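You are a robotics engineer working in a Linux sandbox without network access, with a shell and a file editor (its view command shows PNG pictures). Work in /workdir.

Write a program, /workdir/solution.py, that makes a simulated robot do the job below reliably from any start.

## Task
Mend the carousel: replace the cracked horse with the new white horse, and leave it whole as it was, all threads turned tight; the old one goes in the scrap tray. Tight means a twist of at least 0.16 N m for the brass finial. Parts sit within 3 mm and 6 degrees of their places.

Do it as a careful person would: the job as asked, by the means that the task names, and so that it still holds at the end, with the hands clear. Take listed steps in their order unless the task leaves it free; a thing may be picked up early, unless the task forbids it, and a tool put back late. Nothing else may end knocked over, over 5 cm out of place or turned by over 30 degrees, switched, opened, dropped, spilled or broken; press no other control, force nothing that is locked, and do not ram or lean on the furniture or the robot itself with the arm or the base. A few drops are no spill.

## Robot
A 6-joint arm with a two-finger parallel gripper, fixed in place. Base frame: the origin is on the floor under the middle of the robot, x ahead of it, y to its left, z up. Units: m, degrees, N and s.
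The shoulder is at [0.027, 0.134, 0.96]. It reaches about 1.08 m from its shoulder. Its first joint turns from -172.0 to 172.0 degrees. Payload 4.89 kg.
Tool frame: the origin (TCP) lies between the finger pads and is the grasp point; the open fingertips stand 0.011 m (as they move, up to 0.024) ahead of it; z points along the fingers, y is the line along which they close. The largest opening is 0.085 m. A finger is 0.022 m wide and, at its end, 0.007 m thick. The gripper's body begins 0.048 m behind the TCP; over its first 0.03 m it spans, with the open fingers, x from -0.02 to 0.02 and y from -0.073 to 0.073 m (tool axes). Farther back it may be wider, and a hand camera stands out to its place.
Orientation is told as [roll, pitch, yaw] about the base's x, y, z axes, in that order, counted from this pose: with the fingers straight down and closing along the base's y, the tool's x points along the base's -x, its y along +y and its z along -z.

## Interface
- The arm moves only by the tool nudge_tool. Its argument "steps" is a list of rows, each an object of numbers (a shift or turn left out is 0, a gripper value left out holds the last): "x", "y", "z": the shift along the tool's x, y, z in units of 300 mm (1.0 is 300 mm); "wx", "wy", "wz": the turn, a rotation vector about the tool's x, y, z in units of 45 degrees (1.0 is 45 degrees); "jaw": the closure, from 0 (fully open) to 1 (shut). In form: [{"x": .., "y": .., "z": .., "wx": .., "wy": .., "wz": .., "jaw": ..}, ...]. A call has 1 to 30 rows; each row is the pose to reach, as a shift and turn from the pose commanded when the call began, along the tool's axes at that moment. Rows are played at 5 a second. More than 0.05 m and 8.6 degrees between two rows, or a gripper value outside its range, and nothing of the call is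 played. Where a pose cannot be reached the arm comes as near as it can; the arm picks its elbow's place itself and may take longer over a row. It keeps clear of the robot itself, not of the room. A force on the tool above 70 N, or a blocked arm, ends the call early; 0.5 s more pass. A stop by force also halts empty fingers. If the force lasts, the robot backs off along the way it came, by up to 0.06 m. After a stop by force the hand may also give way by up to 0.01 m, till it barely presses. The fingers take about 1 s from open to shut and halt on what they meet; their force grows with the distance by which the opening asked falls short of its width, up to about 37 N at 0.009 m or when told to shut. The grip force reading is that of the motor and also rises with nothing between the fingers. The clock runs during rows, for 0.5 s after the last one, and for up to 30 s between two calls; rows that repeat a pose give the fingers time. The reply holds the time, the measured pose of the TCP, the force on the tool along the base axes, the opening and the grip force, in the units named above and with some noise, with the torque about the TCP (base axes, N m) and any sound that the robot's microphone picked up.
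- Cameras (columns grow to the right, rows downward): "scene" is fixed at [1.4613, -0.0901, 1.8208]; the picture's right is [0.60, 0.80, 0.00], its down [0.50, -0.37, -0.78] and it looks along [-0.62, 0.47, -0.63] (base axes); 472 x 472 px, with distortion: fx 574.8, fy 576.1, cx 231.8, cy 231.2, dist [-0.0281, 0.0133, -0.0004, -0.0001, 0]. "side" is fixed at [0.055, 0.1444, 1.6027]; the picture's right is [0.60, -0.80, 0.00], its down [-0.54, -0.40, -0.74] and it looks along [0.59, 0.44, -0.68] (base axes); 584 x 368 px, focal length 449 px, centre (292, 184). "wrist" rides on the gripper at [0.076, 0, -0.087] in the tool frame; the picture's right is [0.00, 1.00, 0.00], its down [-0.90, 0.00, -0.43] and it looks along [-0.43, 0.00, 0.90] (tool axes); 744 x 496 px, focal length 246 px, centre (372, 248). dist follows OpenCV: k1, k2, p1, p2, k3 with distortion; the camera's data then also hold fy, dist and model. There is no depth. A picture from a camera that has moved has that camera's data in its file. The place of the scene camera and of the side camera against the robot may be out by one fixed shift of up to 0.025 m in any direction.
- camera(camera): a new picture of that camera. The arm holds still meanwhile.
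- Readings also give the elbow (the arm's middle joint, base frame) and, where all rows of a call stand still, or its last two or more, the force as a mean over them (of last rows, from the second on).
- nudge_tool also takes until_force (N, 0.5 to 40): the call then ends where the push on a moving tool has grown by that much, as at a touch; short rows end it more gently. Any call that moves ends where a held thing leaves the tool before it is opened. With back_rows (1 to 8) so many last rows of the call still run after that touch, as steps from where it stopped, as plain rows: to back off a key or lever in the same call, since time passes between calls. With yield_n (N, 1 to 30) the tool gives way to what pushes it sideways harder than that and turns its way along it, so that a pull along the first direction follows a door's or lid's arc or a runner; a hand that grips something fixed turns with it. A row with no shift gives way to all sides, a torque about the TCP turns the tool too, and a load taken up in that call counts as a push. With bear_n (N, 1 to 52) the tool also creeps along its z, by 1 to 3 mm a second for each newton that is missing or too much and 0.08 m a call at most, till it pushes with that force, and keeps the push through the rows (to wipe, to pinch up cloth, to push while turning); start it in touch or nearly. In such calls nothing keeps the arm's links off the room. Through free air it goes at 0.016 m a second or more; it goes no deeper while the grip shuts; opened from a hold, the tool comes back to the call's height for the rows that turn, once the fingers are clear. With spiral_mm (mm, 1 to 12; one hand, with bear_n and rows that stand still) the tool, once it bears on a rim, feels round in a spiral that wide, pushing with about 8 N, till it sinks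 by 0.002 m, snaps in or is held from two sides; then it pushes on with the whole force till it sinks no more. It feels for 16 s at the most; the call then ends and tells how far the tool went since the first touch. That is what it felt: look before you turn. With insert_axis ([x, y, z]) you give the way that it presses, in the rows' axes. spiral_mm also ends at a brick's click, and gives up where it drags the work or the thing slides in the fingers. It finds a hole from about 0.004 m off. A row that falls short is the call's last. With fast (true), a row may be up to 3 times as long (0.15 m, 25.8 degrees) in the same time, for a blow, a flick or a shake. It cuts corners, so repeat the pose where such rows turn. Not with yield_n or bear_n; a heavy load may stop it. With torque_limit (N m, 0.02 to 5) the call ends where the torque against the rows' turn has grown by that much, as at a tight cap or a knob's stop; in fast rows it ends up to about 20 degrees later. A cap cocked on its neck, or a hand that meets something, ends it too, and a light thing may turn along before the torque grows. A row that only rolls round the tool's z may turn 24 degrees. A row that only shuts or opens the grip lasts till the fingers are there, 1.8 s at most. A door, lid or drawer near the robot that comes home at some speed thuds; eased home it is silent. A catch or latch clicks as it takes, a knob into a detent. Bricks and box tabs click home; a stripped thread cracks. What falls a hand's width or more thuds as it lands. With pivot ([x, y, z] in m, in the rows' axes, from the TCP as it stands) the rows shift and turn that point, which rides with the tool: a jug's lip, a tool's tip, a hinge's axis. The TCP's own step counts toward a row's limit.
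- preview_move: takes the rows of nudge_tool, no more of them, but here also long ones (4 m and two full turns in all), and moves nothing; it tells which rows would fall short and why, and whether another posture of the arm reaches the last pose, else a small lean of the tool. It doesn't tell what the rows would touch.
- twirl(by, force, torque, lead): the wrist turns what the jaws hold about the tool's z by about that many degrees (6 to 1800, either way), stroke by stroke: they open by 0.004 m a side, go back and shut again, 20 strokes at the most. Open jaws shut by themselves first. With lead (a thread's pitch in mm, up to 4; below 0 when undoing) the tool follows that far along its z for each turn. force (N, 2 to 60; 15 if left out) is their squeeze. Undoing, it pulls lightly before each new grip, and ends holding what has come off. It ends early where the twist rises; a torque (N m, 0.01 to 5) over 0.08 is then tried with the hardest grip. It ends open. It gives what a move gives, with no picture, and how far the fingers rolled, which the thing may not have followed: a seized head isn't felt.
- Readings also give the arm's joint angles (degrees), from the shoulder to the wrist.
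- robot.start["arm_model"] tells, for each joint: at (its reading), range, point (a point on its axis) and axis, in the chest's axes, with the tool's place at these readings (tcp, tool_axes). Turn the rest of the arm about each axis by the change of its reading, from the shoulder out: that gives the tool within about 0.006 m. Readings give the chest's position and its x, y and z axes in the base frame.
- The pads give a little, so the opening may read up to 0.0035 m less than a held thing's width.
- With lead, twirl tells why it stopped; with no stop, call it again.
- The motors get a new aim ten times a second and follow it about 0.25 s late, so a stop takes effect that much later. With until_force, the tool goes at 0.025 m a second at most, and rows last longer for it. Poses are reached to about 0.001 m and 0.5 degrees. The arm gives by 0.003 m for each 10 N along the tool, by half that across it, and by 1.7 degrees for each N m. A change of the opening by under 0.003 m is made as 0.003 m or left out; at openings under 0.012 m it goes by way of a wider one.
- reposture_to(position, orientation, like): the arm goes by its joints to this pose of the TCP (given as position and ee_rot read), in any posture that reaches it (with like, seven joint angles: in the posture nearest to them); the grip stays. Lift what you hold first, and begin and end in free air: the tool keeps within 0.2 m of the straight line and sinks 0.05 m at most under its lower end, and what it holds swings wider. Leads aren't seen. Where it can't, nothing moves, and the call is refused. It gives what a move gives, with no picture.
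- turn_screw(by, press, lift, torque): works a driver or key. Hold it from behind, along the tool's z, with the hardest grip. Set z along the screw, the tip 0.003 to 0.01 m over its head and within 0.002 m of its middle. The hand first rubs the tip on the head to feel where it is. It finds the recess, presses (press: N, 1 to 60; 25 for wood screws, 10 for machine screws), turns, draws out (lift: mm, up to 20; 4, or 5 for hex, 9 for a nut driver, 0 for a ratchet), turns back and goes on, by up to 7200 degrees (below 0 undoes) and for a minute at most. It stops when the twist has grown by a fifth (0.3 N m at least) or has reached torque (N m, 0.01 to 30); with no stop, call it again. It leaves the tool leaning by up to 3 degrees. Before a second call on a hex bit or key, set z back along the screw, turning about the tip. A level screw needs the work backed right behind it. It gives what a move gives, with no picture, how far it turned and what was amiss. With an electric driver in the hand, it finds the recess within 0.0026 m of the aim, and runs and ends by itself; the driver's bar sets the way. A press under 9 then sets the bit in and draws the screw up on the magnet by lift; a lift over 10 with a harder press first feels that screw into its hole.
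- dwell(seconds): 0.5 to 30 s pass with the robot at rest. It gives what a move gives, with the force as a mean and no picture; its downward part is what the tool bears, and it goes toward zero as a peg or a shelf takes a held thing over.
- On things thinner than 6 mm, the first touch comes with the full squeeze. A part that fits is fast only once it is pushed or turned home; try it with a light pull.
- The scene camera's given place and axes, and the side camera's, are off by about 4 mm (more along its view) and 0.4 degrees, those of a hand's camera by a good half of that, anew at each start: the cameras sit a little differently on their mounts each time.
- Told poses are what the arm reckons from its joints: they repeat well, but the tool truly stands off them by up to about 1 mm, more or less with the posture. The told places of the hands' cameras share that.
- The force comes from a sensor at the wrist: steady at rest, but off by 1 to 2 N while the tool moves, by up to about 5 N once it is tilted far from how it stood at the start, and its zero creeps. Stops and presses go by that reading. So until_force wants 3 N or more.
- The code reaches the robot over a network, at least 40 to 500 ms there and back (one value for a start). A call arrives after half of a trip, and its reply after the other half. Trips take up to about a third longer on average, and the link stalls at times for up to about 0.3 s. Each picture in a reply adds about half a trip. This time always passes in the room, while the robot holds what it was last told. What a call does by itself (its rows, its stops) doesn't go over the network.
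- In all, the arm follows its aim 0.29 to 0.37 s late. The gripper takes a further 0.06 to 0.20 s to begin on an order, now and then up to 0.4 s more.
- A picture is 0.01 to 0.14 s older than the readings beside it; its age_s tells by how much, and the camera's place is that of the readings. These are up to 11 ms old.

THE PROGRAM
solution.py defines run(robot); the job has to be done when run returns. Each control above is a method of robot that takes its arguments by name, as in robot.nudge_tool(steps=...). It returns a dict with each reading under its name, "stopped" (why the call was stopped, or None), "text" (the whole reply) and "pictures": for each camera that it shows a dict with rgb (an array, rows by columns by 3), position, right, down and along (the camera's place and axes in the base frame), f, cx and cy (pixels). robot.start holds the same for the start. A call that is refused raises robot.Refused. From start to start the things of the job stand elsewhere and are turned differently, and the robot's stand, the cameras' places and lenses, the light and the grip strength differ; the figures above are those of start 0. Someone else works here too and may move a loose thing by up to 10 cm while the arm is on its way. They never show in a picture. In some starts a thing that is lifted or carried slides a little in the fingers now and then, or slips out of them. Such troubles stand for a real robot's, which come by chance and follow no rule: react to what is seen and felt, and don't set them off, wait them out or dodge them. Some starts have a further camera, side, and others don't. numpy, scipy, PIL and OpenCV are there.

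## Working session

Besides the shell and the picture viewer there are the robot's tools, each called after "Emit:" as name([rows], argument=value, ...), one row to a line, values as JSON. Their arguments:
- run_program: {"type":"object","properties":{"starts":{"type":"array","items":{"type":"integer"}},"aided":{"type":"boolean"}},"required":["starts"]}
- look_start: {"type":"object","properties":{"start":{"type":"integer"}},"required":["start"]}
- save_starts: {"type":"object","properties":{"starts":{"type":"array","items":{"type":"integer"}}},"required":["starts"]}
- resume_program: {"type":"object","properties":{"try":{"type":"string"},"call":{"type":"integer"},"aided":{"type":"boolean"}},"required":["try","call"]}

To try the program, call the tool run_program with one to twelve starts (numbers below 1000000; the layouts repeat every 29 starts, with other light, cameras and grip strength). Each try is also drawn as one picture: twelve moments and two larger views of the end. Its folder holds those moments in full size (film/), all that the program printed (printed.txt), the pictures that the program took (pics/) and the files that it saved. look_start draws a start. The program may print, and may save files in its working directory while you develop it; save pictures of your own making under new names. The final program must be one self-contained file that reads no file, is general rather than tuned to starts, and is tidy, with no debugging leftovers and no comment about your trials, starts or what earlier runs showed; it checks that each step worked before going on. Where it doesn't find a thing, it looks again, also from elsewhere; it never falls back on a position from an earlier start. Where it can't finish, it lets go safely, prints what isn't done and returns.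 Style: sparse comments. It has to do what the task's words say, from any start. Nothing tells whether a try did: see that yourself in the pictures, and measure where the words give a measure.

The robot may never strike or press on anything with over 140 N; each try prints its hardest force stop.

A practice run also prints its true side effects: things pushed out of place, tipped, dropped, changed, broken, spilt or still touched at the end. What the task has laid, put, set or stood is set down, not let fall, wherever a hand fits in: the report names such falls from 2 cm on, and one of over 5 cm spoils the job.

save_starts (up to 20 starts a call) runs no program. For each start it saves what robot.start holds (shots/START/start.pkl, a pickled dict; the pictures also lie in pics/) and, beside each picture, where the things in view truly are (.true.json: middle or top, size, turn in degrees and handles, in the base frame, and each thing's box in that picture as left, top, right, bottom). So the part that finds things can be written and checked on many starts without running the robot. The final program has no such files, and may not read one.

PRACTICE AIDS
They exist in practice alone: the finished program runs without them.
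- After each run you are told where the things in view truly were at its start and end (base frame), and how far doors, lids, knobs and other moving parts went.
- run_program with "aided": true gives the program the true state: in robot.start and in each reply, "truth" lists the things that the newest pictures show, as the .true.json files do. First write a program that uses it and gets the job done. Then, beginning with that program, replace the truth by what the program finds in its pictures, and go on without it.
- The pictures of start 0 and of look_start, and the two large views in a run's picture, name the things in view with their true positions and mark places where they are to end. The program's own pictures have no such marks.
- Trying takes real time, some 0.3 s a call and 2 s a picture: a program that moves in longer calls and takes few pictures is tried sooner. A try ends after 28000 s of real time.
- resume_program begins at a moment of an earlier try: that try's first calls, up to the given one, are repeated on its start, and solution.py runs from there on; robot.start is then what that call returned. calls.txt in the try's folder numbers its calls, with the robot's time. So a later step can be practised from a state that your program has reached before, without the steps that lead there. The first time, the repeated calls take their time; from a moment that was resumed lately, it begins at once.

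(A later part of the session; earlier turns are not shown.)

```bash
cd /workdir && cat src/p5_job.py
```

```text
# ---------------------------------------------------------------- handling the parts

CRUISE, CARRY = 1.06, TABLE + 0.064
FINIAL_TCP, HUB_PINCH, POLE_PINCH = 0.0259, 0.0425, 0.086
SWINGS = np.array(sorted(range(-180, 180, 20), key=abs))
NUDGES = 0.0013 * np.vstack([np.zeros((2, 3)), heading(np.array([0, 180, 90, 270])),
                             1.6 * heading(np.array([45, 225, 135, 315]))])


def finial_grip(point, yaw):
    return hand(point + FINIAL_TCP * EZ, yaw)


def hub_grip(point, yaw):
    return backed(hand(point + HUB_PINCH * EZ, yaw, 15), fingertips(HUB_WIDTH))


def pole_grip(horse, swing, tilt):
    return backed(hand(horse(POLE_PINCH * EZ), horse.yaw + 90 + swing, tilt), 0.018)


def low_grips(pinch, yaw, width, floor):
    """Grips with the fingertips on a point just above the floor, closing across that bearing."""
    for side, tilt in ((0, -40), (0, -55), (180, 30), (180, 42), (0, -20), (180, 0), (0, 0), (0, 30), (180, -20),
                       (180, -40)):
        tool = backed(hand(pinch, yaw + side, tilt), fingertips(width) - 0.009)
        yield raised(tool, max(floor(pinch) + 0.002 - tip_height(tool, width), 0))


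def rests(part, point, attitudes, yaw):
    """Poses of the part at rest on the point: each of the attitudes, turned ever farther from the yaw."""
    return [part.resting(point, turned(EZ, yaw + swing) @ R) for R in attitudes for swing in SWINGS]


class Finial(Loose):
    width, balls, marks, middle = FINIAL_WIDTH, FINIAL_BALLS, FINIAL_MARKS, FINIAL_GRIP / 2 * EZ
    footprint, doubt, trust, askews = 0.03, 0.0025, 0.63, (0, 25, -25, 55, -55, 90)
    grip = staticmethod(finial_grip)

    def holds(self, pose, askew, floor):
        return [(tool, self.width) for tool in low_grips(pose(self.middle), pose.course + askew, self.width, floor)]

    def lying(self):
        """Attitudes in which it stays down."""
        return [self.tipped(123), self.tipped(90)]

    def standing(self):
        """Attitudes in which it stands, or from which it rights itself."""
        return [self.tipped(lean) for lean in (0, 15, 28, 38)]


class Canopy(Loose):
    width, balls, marks, middle = HUB_WIDTH, CANOPY_BALLS, CANOPY_MARKS, 0.02 * EZ
    footprint, grain = CANOPY_RADIUS + 0.006, 3
    grip = staticmethod(hub_grip)

    def holds(self, pose, askew, floor):
        """By the hub, by the rim from above and below, or by the hem from inside and outside."""
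        rim = [backed(hand(0.055 * heading(a) + 0.0112 * EZ, a + 180 + askew, 106) @ upright(0 * EZ, side),
                      fingertips(0.013)) for a in SWINGS for side in (90, -90)]
        hem = [backed(hand(HEM * heading(a) + 0.008 * EZ, a + side, 180), fingertips(0))
               for a in SWINGS for side in (90, -90)]
        grips = ([hub_grip(0 * EZ, yaw) for yaw in SWINGS], self.width), (rim, 0.013), (hem, 0.003)
        return [(pose @ tool, width) for tools, width in grips for tool in tools
                if tip_height(pose @ tool, width + 0.014) > floor((pose @ tool).p) + 0.002]

    def lying(self):
        return [self.tipped(145)]

    def standing(self):
        return [self.tipped(0)] + [self.tipped(lean) @ turned(EZ, roll)
                                   for lean in (52, 60) for roll in (0, 30, -30, 60, -60)]


class Horse(Loose):
    width, balls, marks, middle = POLE_WIDTH, HORSE_BALLS, HORSE_MARKS, 0.06 * EZ
    footprint, trust, sways, askews = 0.06, 0.57, (-10, -5, 0, 5, 10), (0, 25, -25, 45, -45)
    grip = staticmethod(finial_grip)

    def holds(self, pose, askew, floor):
        """By the top of the pole, or by the peg."""
        body = shell(pose, self.balls[(self.balls[:, 2] > 0.028) & (self.balls[:, 2] < 0.066)])
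        return [(tool, self.width) for height in (0.088, 0.003)
                for tool in low_grips(pose(height * EZ), pose.course + askew, self.width, floor)
                if clearance(arm_balls(tool, self.width + 0.014), body) > 0]

    def lying(self):
        """On its side if the hand allows; else so that it topples onto its side, or as it is."""
        return [leaning(lean, side * roll) for lean, roll in ((80, 90), (90, 90), (90, 50), (90, 130))
                for side in (1, -1)] + [self.tipped(self.pose.lean)] * (self.pose.lean > 60)


class Bench:
    """The arm, the things on the sideboard, and ways to find, take and place them."""

    def __init__(self, robot):
        self.arm = Arm(robot)
        self.base = Part('carousel', base_model, base_guesses, 90)
        self.block = Part('block', block_model, block_guesses, 90)
        self.tray = Part('tray', tray_model, tray_guesses, 90, 0.45)
        self.canopy = Canopy('canopy', canopy_model, canopy_guesses, 60)
        self.finial = Finial('finial', finial_model, finial_guesses, 0.01, 0.45)
        self.old, self.new = Horse('cracked horse', horse_model), Horse('new horse', horse_model)
        self.centre = self.room = self.socket = self.held = self.grasp = self.span = None
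        self.tried = []

    # ---- what stands where

    def shapes(self, *without):
        """A cloud of points for each of the carousel's upper parts, wherever it is."""
        clouds = {'column': np.vstack([disc(self.centre, 0.019, z) for z in (DECK, 0.145)]),
                  'rod': np.vstack([disc(self.centre, 0.004, z) for z in (0.145, ROD_TOP)]),
                  self.new: np.vstack([disc(self.block.pose.p, 0.03, z) for z in (0.03, 0.107)])}
        if self.socket is None:
            clouds['horses'] = np.vstack([disc(self.centre, 0.06, z) for z in (DECK, 0.142)])
        else:
            clouds.update({k: shell(socket_pose(self.base.pose, self.socket + k), HORSE_BALLS) for k in (1, 2, 3)})
        clouds.update({part: shell(part.pose, part.balls)
                       for part in (self.canopy, self.finial, self.old, self.new) if part.pose})
        return [cloud for part, cloud in clouds.items() if part not in (self.held, *without)]

    def obstacles(self, *without):
        flats = [slab(part.pose, *size) for part, size in ((self.tray, (TRAY_HALF, TRAY_TOP, TRAY_FLOOR)),
                                                           (self.block, (BLOCK_HALF, BLOCK_TOP, BLOCK_TOP)))
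                 if part not in without]
        return np.vstack([self.room.obstacles(), disc(self.centre, CANOPY_RADIUS, DECK), *flats,
                          *self.shapes(*without)])

    def floor(self, points):
        """The heights at which a thing would lie there."""
        height = DECK * (np.linalg.norm((points - self.centre)[..., :2], axis=-1) < CANOPY_RADIUS)
        for part, half, top in ((self.tray, TRAY_HALF, TRAY_FLOOR), (self.block, BLOCK_HALF, BLOCK_TOP)):
            height = np.where(np.abs(part.pose.inv()(points)[..., :2]).max(-1) < half, top, height)
        return TABLE + height

    def parking(self, part, taken=()):
        """The best free spot for a part: roomy, near the carousel and well back from the front edge."""
        obstacles, room = self.obstacles(part), self.room
        free = room.free(np.vstack([obstacles, *taken]))[::3, ::3] - part.footprint
        costs = 0.04 * room.chart.distance(self.centre) + 0.1 * np.maximum(room.front + 0.2 - room.depth, 0)
        best, spot = -1.0, None
        for xy, margin, cost in zip(room.chart.xy[::3, ::3][free > 0], free[free > 0], costs[::3, ::3][free > 0]):
            point = at_height(xy, TABLE)
            for swing in (0, 30, -30):
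                if min(0.025, margin) - cost > best:
                    tool = part.grip(point, outward(point) + swing)
                    space = min(0.025, margin, ease(tool, obstacles, part.width + 0.016))
                    if space > 0.002 and space - cost > best:
                        best, spot = space - cost, (point, outward(point) + swing)
        if spot is None:
            raise Trouble(f'there is no room for the {part.name}')
        return spot

    def parked(self, part, attitudes, taken=(), count=3):
        """Poses in those attitudes on free spots."""
        points = []
        with suppress(Trouble):
            for _ in range(count):
                points.append(self.parking(part, [*taken, *(disc(point, 0.02, 0) for point in points)])[0])
        return [pose for point in points for pose in rests(part, point, attitudes, self.room.facing + 180)]

    # ---- getting about and looking

    def travel(self, target, opening=None, height=CRUISE):
        arm, way = self.arm, []
        if gap(arm.tool.p, target.p) > 0.02 or not close(Pose(target.p, arm.tool.R), target, 1.0, 45):
            ends = [eased(raised(end, max(height - end.p[2], 0))) for end in (arm.aim, target)]
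            way = ends[:1] * 2 + [from_state(state) for state in waypoints(ends, 0.04, 7.4)] + ends[1:]
        if self.room:
            way = [self.room.off_wall(tool, arm_balls(tool, opening or arm.width)) for tool in way]
        arm.go(*way, target, opening=opening)

    def carry(self, target):
        """Takes the held part to the tool pose, no higher than what stands on the way calls for."""
        arm = self.arm
        load = placed(self.grasp, self.held.balls) + (0, 0, 0, 0.012)
        obstacles = self.obstacles()
        obstacles = obstacles[obstacles[:, 2] < TABLE + 1]
        way, heights = [], []
        for tool in [arm.aim] + [from_state(state) for state in waypoints([arm.aim, target], 0.025, 12)]:
            tool = self.room.off_wall(tool, np.vstack([arm_balls(tool, self.span), placed(tool, load)]))
            balls = np.vstack([arm_balls(tool, self.span) + (0, 0, 0, 0.003), placed(tool, load)])
            sunk = TABLE - (balls[:, 2] - balls[:, 3])[-len(load):].min()
            way.append(tool)
            heights.append(tool.p[2] + np.clip(lift_over(balls, obstacles), sunk + 0.008, sunk + ROD_TOP - 0.005))
        heights = np.array([max(heights[max(k - 1, 0):k + 2]) for k in range(len(way))])
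        heights = np.minimum(np.maximum.accumulate(heights), np.maximum.accumulate(heights[::-1])[::-1])
        heights[0], heights[-1] = max(heights[0], way[0].p[2]), max(heights[-1], way[-1].p[2])
        arm.go(*(eased(Pose(at_height(tool.p, z), tool.R)) for tool, z in zip(way, heights)), target, pace=0.03)

    def look(self):
        view = self.arm.look()
        if self.held:
            self.check_grip()
            self.held.pose = self.held.in_hand(view, self.arm.tool @ self.grasp, self.arm.tool(0.02 * EZ))
            self.grasp = self.arm.tool.inv() @ self.held.pose
        return view

    def overviews(self):
        away = outward(self.centre)
        for back, side, z in ((0.12, 0, 1.17), (0.12, 0.18, 1.17), (0.14, -0.18, 1.17), (0.22, 0, 1.26)):
            point = self.centre - back * heading(away) + side * heading(away + 90)
            yield eased(hand(at_height(point, z), outward(point) + 20))

    def search(self, part):
        for stance in self.overviews():
            self.travel(stance, None if self.held else FULL_OPENING)
            view = self.arm.look()
            if part.spot(view, self.centre):
                return view
        raise Lost(f'the {part.name} is not found')

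    def sight(self, part, stance, opening=None, height=CRUISE):
        """Goes to the stance that belongs to the part's place, until the part is seen to be there."""
        for _ in range(5):
            before = part.pose
            self.travel(stance(), opening, height)
            view = self.look()
            if not part.spot(view):
                self.search(part)
            elif gap(part.pose.p, before.p) < 0.008 and abs(wrap(part.pose.yaw - before.yaw)) < 10:
                return view
        raise Trouble(f'the {part.name} does not stay put')

    def close_ups(self, part, point):
        """Pictures of the point from three sides, with the other parts blanked out."""
        others, obstacles, chosen, views = self.obstacles(part), self.obstacles(), [], []

        def blocked(stance):
            return clearance(tagged(np.linspace(stance(CAMERA_AT), point + 0.015 * EZ, 20)[:-2], 0.006), others) < 0

        stances = [backed(hand(point, outward(point) + swing, tilt), distance + 0.04 * part.grain)
                   for distance in (0.07, 0.15, 0.24) for tilt in (10, 30, -10, 45) for swing in SWINGS[:-3]]
        stances = sorted((tool for tool in stances if ease(tool, obstacles, 0.045) > 0.012), key=blocked)
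        for alike, stance in product((0.9, 0.96, 0.99), stances):
            side = unit(stance(CAMERA_AT) - point)
            if len(chosen) < 3 and all(side @ unit(other(CAMERA_AT) - point) < alike for other in chosen):
                chosen.append(stance)
        for stance in sorted(chosen, key=lambda tool: abs(to_state(tool)[5] - to_state(self.arm.tool)[5])):
            self.travel(stance, 0.045)
            views.append(self.look())
            for cloud in self.shapes(part) if part is not self.canopy else ():
                views[-1].hide(cloud)
        return views

    def locate(self, part):
        """Finds a part wherever and however it has come to rest."""
        along, back = heading(self.room.facing + 90), heading(self.room.facing)
        middle = self.centre + ((self.room.front + self.room.back) / 2 - self.centre @ back) * back
        places = [part.pose(part.middle)] + [middle + side * along + depth * back for side, depth in (
            (0.16, 0.1), (0.12, -0.12), (-0.16, -0.08), (-0.1, 0.14), (0.4, 0.08), (0.4, -0.12), (-0.4, -0.12))]
        visited = []
        while places and len(visited) < 14:
            here = at_height(places.pop(0), TABLE + 0.01)
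            visited.append(here)
            views = self.close_ups(part, here)
            found = part.sightings(views, here, self.room, self.floor) if len(views) > 1 else []
            if found and found[0].support > 0.35 + 3 * gap(found[0](part.middle), here) / part.grain:
                part.adopt(found[0])
                return
            hints = [pose(part.middle) for pose in found if pose.support > 0.2]
            places[:0] = [hint for hint in hints if min(gap(hint, place) for place in visited) > 0.015][:1]
        raise Lost(f'the {part.name} is not found')

    # ---- holding

    def check_grip(self):
        if self.arm.width < 0.4 * self.span:
            part, self.held = self.held, None
            part.pose, part.fallen = self.arm.tool @ self.grasp, True
            if part is not self.canopy:
                part.pose = upright(at_height(part.pose(part.middle), TABLE))
            raise Trouble(f'the {part.name} is not in the fingers')

    def grip(self, part, tool, span=None):
        """Closes on the part. Without a span it is the usual grip, whose width is checked."""
        arm = self.arm
        arm.settle(backed(tool, 0.03))
        if arm.touch(tool, 4.0, 0.005):
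            arm.go(backed(tool, 0.03))
            raise Trouble(f'the fingers met something on their way to the {part.name}')
        arm.settle(tool)
        arm.jaws(0.0)
        self.held, self.grasp, self.span = part, arm.tool.inv() @ part.pose, span or part.width
        self.grasp.p[1] *= part is not self.finial
        self.check_grip()
        if not span and abs(arm.width - part.width) > 0.0028:
            part.fallen = True
            self.release()
            raise Trouble(f'the {part.name} is not gripped properly')

    def release(self):
        arm, part = self.arm, self.held
        part.pose, self.held = arm.tool @ self.grasp, None
        arm.jaws(max(arm.width, self.span) + 0.014)
        arm.go(eased(backed(arm.tool, 0.03 if self.span == part.width else 0.06)), pace=0.015)

    def tool_for(self, place):
        return place @ self.grasp.inv()

    def plan(self, part, pose, goals, askew=0, least=0.002):
        """A grip and its span with which the part, lying in that pose, can be taken to one of the goals."""
        obstacles = self.obstacles(part)
        holds = [(pose.inv() @ tool, tool, span) for tool, span in part.holds(pose, askew, self.floor)
                 if ease(tool, obstacles, span + 0.014) > least
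                 and ease(backed(tool, 0.03), obstacles, span + 0.014) > max(least, 0)
                 and not any(close(tool, other, 0.004, 10) for other in self.tried)]
        return next(((tool, span) for goal, (hold, tool, span) in product(goals, holds)
                     if ease(goal @ hold, obstacles, span + 0.014) > 0.007), None)

    def stops(self, part, goals):
        """Ways to lay the part down from which it can be taken to one of the goals."""
        return (stop for stop in self.parked(part, part.lying()) if self.plan(part, stop, goals))

    def pick_up(self, part, goals):
        hold = self.plan(part, part.pose, goals)
        if not hold:
            choices = goals + list(self.stops(part, goals)), self.parked(part, part.lying(), count=8)
            plans = (self.plan(part, part.pose, aims, askew, least)
                     for least, aims, askew in product((0.002, -0.006), choices, part.askews))
            hold = next(filter(None, plans), None)
        if not hold:
            raise Lost(f'the {part.name} lies where the fingers cannot get at it')
        tool, span = hold
        self.tried.append(tool)
        self.travel(backed(tool, 0.03), span + 0.014)
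        self.grip(part, tool, span)
        self.arm.go(raised(self.arm.tool, 0.012), pace=0.006)
        self.tried.pop()

    def reachable(self, goals):
        """The first goal at which the held part can be set down, or else a stop on the way there, or any spot."""
        part, obstacles = self.held, self.obstacles()

        def choices():
            yield from goals
            yield from self.stops(part, goals)
            yield from self.parked(part, part.lying(), count=8)

        for goal in choices():
            if ease(self.tool_for(goal), obstacles, self.span + 0.014) > 0.003:
                return goal
        raise Trouble(f'there is no way to set the {part.name} down')

    def lay(self, goal):
        """Sets the held part down; the fingertips stay off the floor."""
        arm = self.arm
        self.carry(self.tool_for(raised(goal, 0.025)))
        self.look()
        tool = self.tool_for(goal)
        leeway = tip_height(tool, self.span + 0.014) - self.floor(tool.p) - 0.002
        arm.go(raised(tool, 0.014), pace=0.02)
        if not arm.touch(raised(tool, -min(leeway, 0.014))) and leeway > 0.014 and goal.lean < 10:
            raise Trouble(f'the {self.held.name} found nothing to rest on')
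        self.check_grip()
        self.release()

    def stand(self, part, taken=()):
        """Sees to it that the finial or the canopy stands free on the sideboard; gives the yaw to take it with."""
        part.fallen = True
        for _ in range(6):
            if not self.held:
                self.locate(part)
                pose, obstacles = part.pose, self.obstacles(part)
                for yaw in outward(pose.p) + np.array([0, 30, -30]):
                    if pose.lean < 12 / part.grain and pose.p[2] < TABLE + 0.003 \
                            and ease(part.grip(pose.p, yaw), obstacles, 0.045) > 0.002:
                        part.pose, part.fallen = upright(at_height(pose.p, TABLE), pose.yaw), False
                        return yaw
            goals = self.parked(part, part.standing(), taken)
            if not self.held:
                self.pick_up(part, goals)
            self.lay(self.reachable(goals))
        raise Lost(f'the {part.name} does not stand up')

    def seat(self, place, depth, holder):
        """Lowers the held part by depth into place(), feeling round where it lands on the rim."""
        arm, part = self.arm, self.held
        for nudge in NUDGES:
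            arm.settle(raised(self.tool_for(Pose(place().p + nudge, place().R)), depth + 0.003))
            rest = arm.feel()
            for _ in range(4):
                arm.touch(raised(self.tool_for(Pose(place().p + nudge, place().R)), -0.004))
                push = at_height(arm.feel() - rest, 0)
                self.check_grip()
                if (arm.tool @ self.grasp).p[2] > place().p[2] + 0.0015:
                    self.look()
                left = (arm.tool @ self.grasp).p[2] - place().p[2]
                if left < (0.0015 if depth < 0.02 else 0.003):
                    return
                if left > depth - 0.003:
                    break
                nudge = nudge + 0.0005 * unit(push)
                arm.go(raised(self.tool_for(Pose(place().p + nudge, place().R)), left + 0.001), pace=0.005)
            arm.go(raised(arm.aim, depth + 0.005 - left), pace=0.01)
            holder.spot(self.look())
        raise Trouble(f'the {part.name} does not go in')
```

```bash
cd /workdir && cut -c1-220 runs/027_start58/printed.txt | head -30; cat dev/hook.py; ls runs/027_start58
```

```text
PLAN {'cracked horse': [13], 'canopy': [None, 14]}
  #1 4.4 survey.search.travel.go [0.4894, 0.5943, 1.1698] [0.0, -0.3, 74.2] F[0.06, -0.08, 0.1] T0.00 w0.0851 g0 q6 -31  
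LOOK v00 #2 4.4 survey.search [0.4894, 0.5943, 1.1698] [0.0, -0.3, 74.2]
SPOT canopy v00 [574.1 681.  934.4] yaw 6.7 lean 0.0 sup 0.89  TRUE [0.573, 0.685, 0.961] yaw -23.0 tilt 0 z [0.934, 0.989]
  #3 8.2 survey.sight.travel.go [0.5735, 0.6007, 1.0348] [-0.1, -25.0, 89.8] F[-1.1, 0.4, 0.5] T-0.05 w0.0451 g0 q6 -54  
LOOK v01 #4 8.2 survey.sight.look [0.5735, 0.6007, 1.0348] [-0.1, -25.0, 89.8]
SPOT canopy v01 [574.5 681.3 933.2] yaw 6.7 lean 0.0 sup 0.81  TRUE [0.573, 0.685, 0.961] yaw -23.0 tilt 0 z [0.934, 0.989]
  #5 13.8 survey.sight.travel.go [0.5749, 0.6816, 1.044] [0.0, -0.2, -156.3] F[-0.5, -0.2, 0.4] T0.02 w0.0451 g0 q6 -160  
LOOK v02 #6 13.8 survey.sight.look [0.5749, 0.6816, 1.044] [0.0, -0.2, -156.3]
SPOT canopy v02 [575.6 688.3 934.5] yaw 6.5 lean 0.0 sup 0.87  TRUE [0.573, 0.685, 0.961] yaw -23.0 tilt 0 z [0.934, 0.989]
Could not find the parts: a pose is out of reach.
  #7 17.0 recover.feel [0.575, 0.6816, 1.0441] [0.0, -0.2, -156.3] F[-0.39, -0.09, 0.34] T0.02 w0.0451 g0 q6 -160  
  #8 18.1 recover.jaws [0.5749, 0.6816, 1.0441] [0.0, -0.2, -156.3] F[-0.43, -0.14, 0.36] T0.02 w0.0451 g0 q6 -160  
  #9 19.8 recover.go [0.5745, 0.6811, 1.0632] [-1.3, 2.5, -156.4] F[-0.1, -0.7, -0.2] T0.00 w0.0451 g0 q6 -160  
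  #10 26.2 survey.search.travel.go [0.4895, 0.5949, 1.1698] [-0.1, 0.1, 74.3] F[-0.13, -0.18, -0.07] T0.00 w0.0851 g0 q6 -31  
LOOK v03 #11 26.2 survey.search [0.4895, 0.5949, 1.1698] [-0.1, 0.1, 74.3]
SPOT canopy v03 [574.  681.1 934.3] yaw 6.7 lean 0.0 sup 0.88  TRUE [0.573, 0.685, 0.961] yaw -23.0 tilt 0 z [0.934, 0.989]
  #12 30.0 survey.sight.travel.go [0.574, 0.6012, 1.034] [0.1, -24.9, 89.5] F[-0.7, 0.7, 0.7] T-0.04 w0.0451 g0 q6 -54  
LOOK v04 #13 30.0 survey.sight.look [0.574, 0.6012, 1.034] [0.1, -24.9, 89.5]
SPOT canopy v04 [574.6 681.5 933.3] yaw 6.7 lean 0.0 sup 0.82  TRUE [0.573, 0.685, 0.961] yaw -23.0 tilt 0 z [0.934, 0.989]
  #14 35.6 survey.sight.travel.go [0.5746, 0.6813, 1.0443] [0.1, 0.1, -156.0] F[-0.3, 0.1, -0.1] T0.01 w0.0451 g0 q6 -160  
LOOK v05 #15 35.6 survey.sight.look [0.5746, 0.6813, 1.0443] [0.1, 0.1, -156.0]
SPOT canopy v05 [575.7 688.  934.6] yaw 6.5 lean 0.0 sup 0.87  TRUE [0.573, 0.685, 0.961] yaw -23.0 tilt 0 z [0.934, 0.989]
Could not find the parts: a pose is out of reach.
  #16 38.8 recover.feel [0.5746, 0.6813, 1.0441] [0.1, 0.1, -156.0] F[0.18, 0.0, 0.2] T0.00 w0.0451 g0 q6 -160  
  #17 39.9 recover.jaws [0.5746, 0.6813, 1.0441] [0.1, 0.1, -156.0] F[0.17, -0.05, 0.22] T0.01 w0.0451 g0 q6 -160  
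  #18 41.6 recover.go [0.5744, 0.6811, 1.0644] [-1.6, 2.5, -156.0] F[0.2, 0.0, -0.7] T0.01 w0.0451 g0 q6 -160  
  #19 48.0 survey.search.travel.go [0.4896, 0.5945, 1.17] [-0.1, 0.0, 74.3] F[0.13, 0.03, 0.04] T-0.01 w0.0851 g0 q6 -31  
LOOK v06 #20 48.0 survey.search [0.4896, 0.5945, 1.17] [-0.1, 0.0, 74.3]
SPOT canopy v06 [573.9 681.4 934.2] yaw 6.7 lean 0.0 sup 0.89  TRUE [0.573, 0.685, 0.961] yaw -23.0 tilt 0 z [0.934, 0.989]


# ======== dev hook
import pickle as _pickle, sys as _sys, time as _time
def _ps(p): return '%s yaw %.1f lean %.1f sup %.2f' % (np.round(p.p * 1000, 1), p.yaw, p.lean, getattr(p, 'support', -1))
_n = [0]; _truth = [None]; _calls = [0]
def _who():
    f = _sys._getframe(2); out = []
    while f:
        if f.f_code.co_name not in ('run', '<module>', '<lambda>', '<listcomp>', '<genexpr>') and not f.f_code.co_name.startswith('_') and f.f_globals is globals(): out.append(f.f_code.co_name)
        f = f.f_back
    return '.'.join(n for n in out[::-1] if n not in ('follow', 'play', 'note'))
_note = Arm.note
def _note2(self, reply, aim=None):
    _note(self, reply, aim)
    r = reply
    if 'pictures' not in r or not r['pictures']:
        extra = [l for l in r['text'].split('\n') if not any(l.startswith(k) for k in ('time', 'position', 'ee_rot', 'force', 'mean force', 'torque', 'width', 'grasp_force', 'joint', 'elbow', 'chest', 'stopped'))]
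        print('  #%d %.1f %s %s %s F%s T%.2f w%.4f g%.0f q6 %.0f %s %s' % (_calls[0], r['time'], _who(), r['position'], r['ee_rot'], r.get('mean force', r['force']), r['torque'][2], r['width'], r['grasp_force'], r['joint angles'][-1], (r['stopped'] or '').split(';')[0].replace('the force on the tool changed by as much as was asked', 'TOUCH'), extra or ''))
    _calls[0] += 1
Arm.note = _note2
_look = Arm.look
def _look2(self):
    if not hasattr(self, '_cam'):
        self._cam = self.robot.camera
        def cam(**k):
            r = self._cam(**k); _calls[0] += 1; _truth[0] = r.get('truth'); return r
        self.robot.camera = cam
    v = _look(self); r = self.reply; v.name = 'v%02d' % _n[0]; _n[0] += 1
    pic = dict(self.picture)
    _pickle.dump(dict(pic=pic, truth=_truth[0], p=self.tool.p, R=self.tool.R, width=self.width, mount=self.mount.copy(), balance=self.balance.copy(), who=_who()), open(v.name + '.pkl', 'wb'))
    print('LOOK', v.name, '#%d' % (_calls[0] - 1), r['time'], _who(), r['position'], r['ee_rot'])
    return v
Arm.look = _look2
_KEY = {'canopy': 'striped canopy', 'carousel': 'carousel base', 'finial': 'brass finial', 'block': 'wooden block', 'tray': 'scrap tray', 'cracked horse': 'cracked horse', 'new horse': 'white horse'}
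def _true(name, p):
    c = [t for t in _truth[0] or [] if t['name'] == _KEY[name]]
    if not c or p is None: return ''
    t = min(c, key=lambda t: gap(t.get('centre', t.get('top')), p.p))
    return ' TRUE %s yaw %s tilt %s z %s' % (t.get('centre', t.get('top')), t.get('yaw'), t.get('tilt'), t.get('foot_top_z'))
_spot = Part.spot
def _spot2(self, view, *a, **k):
    ok = _spot(self, view, *a, **k)
    print('SPOT', self.name, getattr(view, 'name', ''), _ps(self.pose) if ok else 'NOT FOUND', _true(self.name, self.pose)); return ok
Part.spot = _spot2
_inh = Loose.in_hand
def _inh2(self, view, guess, pinch):
    p = _inh(self, view, guess, pinch)
    print('HAND', self.name, _ps(p) if p else None, 'moved', np.round((p.p - guess.p) * 1000, 1) if p else None, _true(self.name, p or guess)); return p
Loose.in_hand = _inh2
_match = Part.match
def _match2(self, view, guess, *a, **k):
    p = _match(self, view, guess, *a, **k)
    if ('horse' in self.name or 'regrip' in _who()) and p: print('MATCH', self.name, _ps(p), 'guess', _ps(guess), _true(self.name, guess))
    return p
Part.match = _match2
_survey = Job.survey
def _survey2(self):
    _survey(self)
    print('MOUNT', np.round(self.arm.mount[:3] * 1000, 2), np.round(np.degrees(self.arm.mount[3:]), 2), _ps(self.canopy.pose), 'facing', round(self.room.facing, 1), 'front', round(self.room.front, 3), 'back', round(self.room.back, 3))
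Job.survey = _survey2
_job = [None]; _init = Job.__init__
def _init2(self, robot):
    _init(self, robot); _job[0] = self
Job.__init__ = _init2
_sightings = Loose.sightings
def _sightings2(self, views, near, room, floor):
    r = _sightings(self, views, near, room, floor)
    c = (0, 0, 0.015 if 'finial' in self.name else 0.0275 if 'canopy' in self.name else 0.0505)
    print('SIGHTINGS', self.name, [v.name for v in views], 'near', np.round(near * 1000), ' | '.join('%.2f %s lean %.0f course %.0f' % (p.support, np.round(p(c) * 1000), p.lean, p.course) for p in r[:2]), _true(self.name, Pose(r[0](c)) if r else Pose(near))); return r
Loose.sightings = _sightings2
_lay = Bench.lay
def _lay2(self, goal):
    print('LAY', self.held.name, _ps(goal), 'course %.0f' % goal.course); _lay(self, goal)
Bench.lay = _lay2
_run = run
def run(robot):
    t0 = _time.process_time()
    try:
        _run(robot)
    finally:
        print('CPU %.0f' % (_time.process_time() - t0)); print(' ' * 2600 + '.')
calls.txt
film
film.png
pics
printed.txt
solution.py
v00.pkl
v01.pkl
v02.pkl
v03.pkl
v04.pkl
v05.pkl
v06.pkl
v07.pkl
v08.pkl
v09.pkl
v10.pkl
v11.pkl
v12.pkl
v13.pkl
v14.pkl
```

```bash
cd /workdir && cat src/p1_geom.py
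```

```text
# ---------------------------------------------------------------- geometry

def unit(v):
    return v / np.maximum(np.linalg.norm(v, axis=-1, keepdims=True), 1e-12)


def wrap(angle, period=360.0):
    return (angle + period / 2) % period - period / 2


def turned(axis, degrees):
    return Rotation.from_rotvec(np.radians(degrees) * np.asarray(axis, float)).as_matrix()


def heading(degrees):
    a = np.radians(degrees)
    return np.stack([np.cos(a), np.sin(a), np.zeros_like(a)], -1)


def bearing(v):
    return float(np.degrees(np.arctan2(v[1], v[0])))


def gap(a, b):
    """Distance as seen from above."""
    return float(np.hypot(a[0] - b[0], a[1] - b[1]))


def at_height(p, z):
    return np.array([p[0], p[1], z], float)


class Pose:
    def __init__(self, p, R=None):
        self.p = np.array(p, float)
        self.R = np.eye(3) if R is None else R

    def __call__(self, points):
        return self.p + np.asarray(points) @ self.R.T

    def __matmul__(self, other):
        return Pose(self(other.p), self.R @ other.R)

    def inv(self):
        return Pose(-self.R.T @ self.p, self.R.T)

    @property
    def yaw(self):
        return bearing(self.R[:, 0])

    @property
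    def lean(self):
        return float(np.degrees(np.arccos(np.clip(self.R[2, 2], -1, 1))))

    @property
    def course(self):
        """The bearing towards which it leans."""
        return bearing(self.R[:, 2])


def upright(p, yaw=0.0):
    return Pose(p, turned(EZ, yaw))


def leaning(lean, roll=0.0):
    """An attitude: rolled about its own z, then tipped over towards x."""
    return turned(EY, lean) @ turned(EZ, roll)


def raised(pose, by):
    return Pose(pose.p + by * EZ, pose.R)


def between(start, end):
    """The shift (m) and turn (degrees) from one pose to the other, in the first one's axes."""
    local = start.inv() @ end
    return np.r_[local.p, Rotation.from_matrix(local.R).as_rotvec(degrees=True)]


def moved(pose, move):
    return pose @ Pose(move[:3], turned(move[3:], 1))


def close(a, b, distance, angle):
    miss = between(a, b)
    return np.linalg.norm(miss[:3]) < distance and np.linalg.norm(miss[3:]) < angle


# ---------------------------------------------------------------- pictures

class View:
    """A picture with its camera. The hand camera's mount is a shared 6-vector of corrections."""

    def __init__(self, picture, opening=None, mount=None, balance=1.0):
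        self.rgb = cv2.GaussianBlur(np.float32(picture['rgb'] * balance), (0, 0), 0.6)
        self.told_eye = np.array(picture['position'], float)
        self.told_axes = np.array([picture[k] for k in ('right', 'down', 'along')], float)
        self.f = np.array([picture['f'], picture.get('fy') or picture['f']], float)
        self.centre = np.array([picture['cx'], picture['cy']], float) - 0.5
        self.dist = picture.get('dist')
        self.mount = np.zeros(6) if mount is None else mount
        self.clear = np.ones(self.rgb.shape[:2], np.uint8)
        if opening is not None:
            self.hide_gripper(opening)

    @property
    def eye(self):
        return self.told_eye + self.mount[:3] @ self.told_axes

    @property
    def axes(self):
        return Rotation.from_rotvec(self.mount[3:]).as_matrix() @ self.told_axes

    def hide_gripper(self, opening):
        tool = Pose(-CAMERA_AXES @ CAMERA_AT, CAMERA_AXES)
        tip, half = fingertips(opening), opening / 2
        height, width = self.clear.shape
        for side in (-1, 1):
            corners = tool([(-0.011, side * half, -0.02), (-0.011, side * half, tip),
                            (0.011, side * half, tip), (0.011, side * (half + 0.009), tip),
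                            (0.011, side * (half + 0.03), -0.02)])
            corners = corners - self.mount[:3]
            uv = self.centre + self.f * corners[:, :2] / corners[:, 2:]
            outline = np.vstack([uv, [uv[-1, 0] + side * 0.3 * width, height], [uv[0, 0], height]])
            outline[2:5, 1] -= 3
            cv2.fillPoly(self.clear, [np.round(outline).astype(np.int32)], 0)
        self.clear[int(0.81 * height):] = 0

    def hide(self, points):
        if ((points - self.eye) @ self.axes[2]).min() > 0.005:
            pixels = np.int32(np.clip(self.project(points), -9999, 9999))
            cv2.fillConvexPoly(self.clear, cv2.convexHull(pixels), 0)

    def project(self, points):
        local = (np.asarray(points) - self.eye) @ self.axes.T
        xy = local[..., :2] / np.maximum(local[..., 2:], 1e-4)
        if self.dist is not None:
            rr = np.minimum((xy ** 2).sum(-1, keepdims=True), 1.0)
            xy = xy * (1 + rr * (self.dist[0] + rr * self.dist[1]))
        return self.centre + self.f * xy

    def sample(self, uv):
        """Colours at these pixels, and whether each is in plain sight."""
        shape = uv.shape[:-1]
        flat = np.clip(uv.reshape(-1, 2), -9, 9999).astype(np.float32)
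        count = len(flat)
        grid = np.resize(flat, (count // 1024 + 1, 1024, 2))
        rgb = cv2.remap(self.rgb, grid, None, cv2.INTER_LINEAR, borderMode=cv2.BORDER_REPLICATE)
        seen = cv2.remap(self.clear, grid, None, cv2.INTER_NEAREST)
        return (rgb.reshape(-1, rgb.shape[2])[:count].reshape(*shape, -1),
                seen.reshape(-1)[:count].reshape(shape) > 0)

    def colours(self, points):
        return self.sample(self.project(points))


CAMERA_AT = np.array([0.0757, 0.0, -0.0863])
CAMERA_AXES = unit(np.array([[0, 1, 0], [-0.9028, 0, -0.4301], [-0.4301, 0, 0.9028]]))


def fingertips(opening):
    """How far the fingertips stand ahead of the TCP."""
    return float(np.sqrt(0.057 ** 2 - (opening / 2 - 0.0053) ** 2) - 0.0325)


# ---------------------------------------------------------------- edge models
# A model maps the eye (in the part's frame) to rows of: point, tangent, outward direction and
# the colour channel that falls on the way out (zero: any change of colour).

RED, WARM, BLUE = (1, -1, 0), (1, 0, -1), (-1, 0, 1)
PALE, DARK, ANY = (0.33, 0.33, 0.33), (-0.33, -0.33, -0.33), (0, 0, 0)


def edges(points, tangent, outward, channel):
    points = np.atleast_2d(points)
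    return np.hstack([np.broadcast_to(np.asarray(a, float), points.shape)
                      for a in (points, tangent, outward, channel)])


def line(a, b, outward, channel, count):
    a, b = np.asarray(a, float), np.asarray(b, float)
    steps = (np.arange(count)[:, None] + 0.5) / count
    return edges(a + steps * (b - a), unit(b - a), outward, channel)


def arc(radius, z, channel, angles, outward=None):
    out = heading(angles)
    return edges(radius * out + z * EZ, heading(angles + 90), out if outward is None else outward, channel)


def half_round(eye, far, count, spread=80):
    return bearing(eye) + 180 * far + np.linspace(-spread, spread, count)


def post(eye, foot, radius, low, high, channel, count):
    """The two flanks of an upright cylinder."""
    foot = np.asarray(foot, float)
    towards = unit(at_height(eye - foot, 0))
    inset = min(radius / max(gap(eye, foot), 1e-6), 1.0)
    rows = []
    for side in (-1, 1):
        out = side * np.cross(EZ, towards) * np.sqrt(1 - inset ** 2) + towards * inset
        rows.append(line(foot + radius * out + low * EZ, foot + radius * out + high * EZ, out, channel, count))
    return np.vstack(rows)


def box(eye, centre, half, low, high, channel, count, yaw=0.0):
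    """The outline of a square prism seen from above."""
    rows = []
    normals = heading(yaw + 90.0 * np.arange(4))
    facing = normals @ (eye - centre) > half
    for k, out in enumerate(normals):
        side = np.cross(EZ, out)
        middle = centre + half * out + (low if facing[k] else high) * EZ
        rows.append(line(middle - 0.85 * half * side, middle + 0.85 * half * side,
                         -EZ + out if facing[k] else out, channel, count))
        if facing[k] != facing[(k + 1) % 4]:
            corner = centre + half * (out + side)
            rows.append(line(corner + low * EZ, corner + high * EZ, out + side, channel, 2))
    return np.vstack(rows)


def find_edges(view, rows, pose, reach):
    """Searches across each model edge; gives the points, the pixels found, normals and flags."""
    points = pose(rows[:, :3])
    uv = view.project(points)
    along = unit(view.project(points + 1e-4 * rows[:, 3:6] @ pose.R.T) - uv)
    normal = along[:, ::-1] * (1, -1)
    outward = view.project(points + 1e-4 * rows[:, 6:9] @ pose.R.T) - uv
    normal *= np.where((normal * outward).sum(1) < 0, -1.0, 1.0)[:, None]
    offsets = np.arange(-reach - 1, reach + 1.01, 0.5)
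    grid = uv[:, None, None] + offsets[:, None, None] * normal[:, None, None] \
        + np.array([-1.0, 0.0, 1.0])[:, None] * along[:, None, None]
    rgb, seen = view.sample(grid)
    profile = rgb.mean(2)
    fall = profile[:, :-2] - profile[:, 2:]
    channel = rows[:, 9:]
    fall = np.where(channel.any(1)[:, None], np.einsum('nkc,nc->nk', fall, channel),
                    np.linalg.norm(fall, axis=2) * 0.6)
    inner, offsets = fall[:, 1:-1], offsets[2:-2]
    peak = (inner >= fall[:, :-2]) & (inner > fall[:, 2:]) & (inner > 3.5)
    best = np.argmax(peak * np.sqrt(np.abs(inner)) * np.exp(-0.7 * (offsets / reach) ** 2), 1)
    n = np.arange(len(rows))
    before, top, after = fall[n, best], fall[n, best + 1], fall[n, best + 2]
    shift = offsets[best] + 0.25 * (before - after) / np.minimum(before - 2 * top + after, -1e-6)
    visible = seen[:, seen.shape[1] // 2, 1]
    return points, uv + np.where(peak[n, best], shift, 0)[:, None] * normal, normal, \
        peak[n, best] & visible, visible


def fit(model, views, guess, slack, reaches=(6, 4, 3, 2, 2), mount_slack=None):
    """Fits a part's pose to the pictures. slack: prior spread in x, y, z (m), lean and yaw (deg).

    With mount_slack the camera mount is refined too. The pose gets .support, the share of
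    the model's visible edges that were found.
    """
    sigma = np.r_[slack[:3], np.radians([slack[3], slack[3], slack[4]]),
                  np.zeros(6) if mount_slack is None else mount_slack]
    pose, mount = Pose(guess.p, guess.R), views[0].mount
    for reach in reaches:
        found = [(view, rows := model(pose.inv()(view.eye)), *find_edges(view, rows, pose, reach)[1:])
                 for view in views]
        for scale in (reach / 2, reach / 4, reach / 4):
            drift = np.r_[pose.p - guess.p, Rotation.from_matrix(pose.R @ guess.R.T).as_rotvec(), mount]
            H, g, support = np.eye(12), -drift / np.maximum(sigma, 1e-9) * (sigma > 0), []
            for view, rows, target, normal, ok, visible in found:
                points = pose(rows[ok, :3])
                local = (points - view.eye) @ view.axes.T
                miss = ((target[ok] - view.project(points)) * normal[ok]).sum(1)
                pull = normal[ok] * view.f / local[:, 2:]
                pull = np.c_[pull, -(pull * local[:, :2]).sum(1) / local[:, 2]]
                world = pull @ view.axes
                J = np.c_[world, np.cross(points - pose.p, world), -pull, np.cross(local, pull)] * sigma
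                weight = 1 / (1 + (miss / scale) ** 2) ** 2
                H += (J.T * weight) @ J
                g += (J.T * weight) @ miss
                support.append((np.abs(miss) < 0.9).sum() / max(visible.sum(), 0.3 * len(rows)))
            step = np.linalg.solve(H, g) * sigma
            pose = Pose(pose.p + step[:3], Rotation.from_rotvec(step[3:6]).as_matrix() @ pose.R)
            mount += step[6:]
    pose.support = float(np.median(support))
    return pose
```

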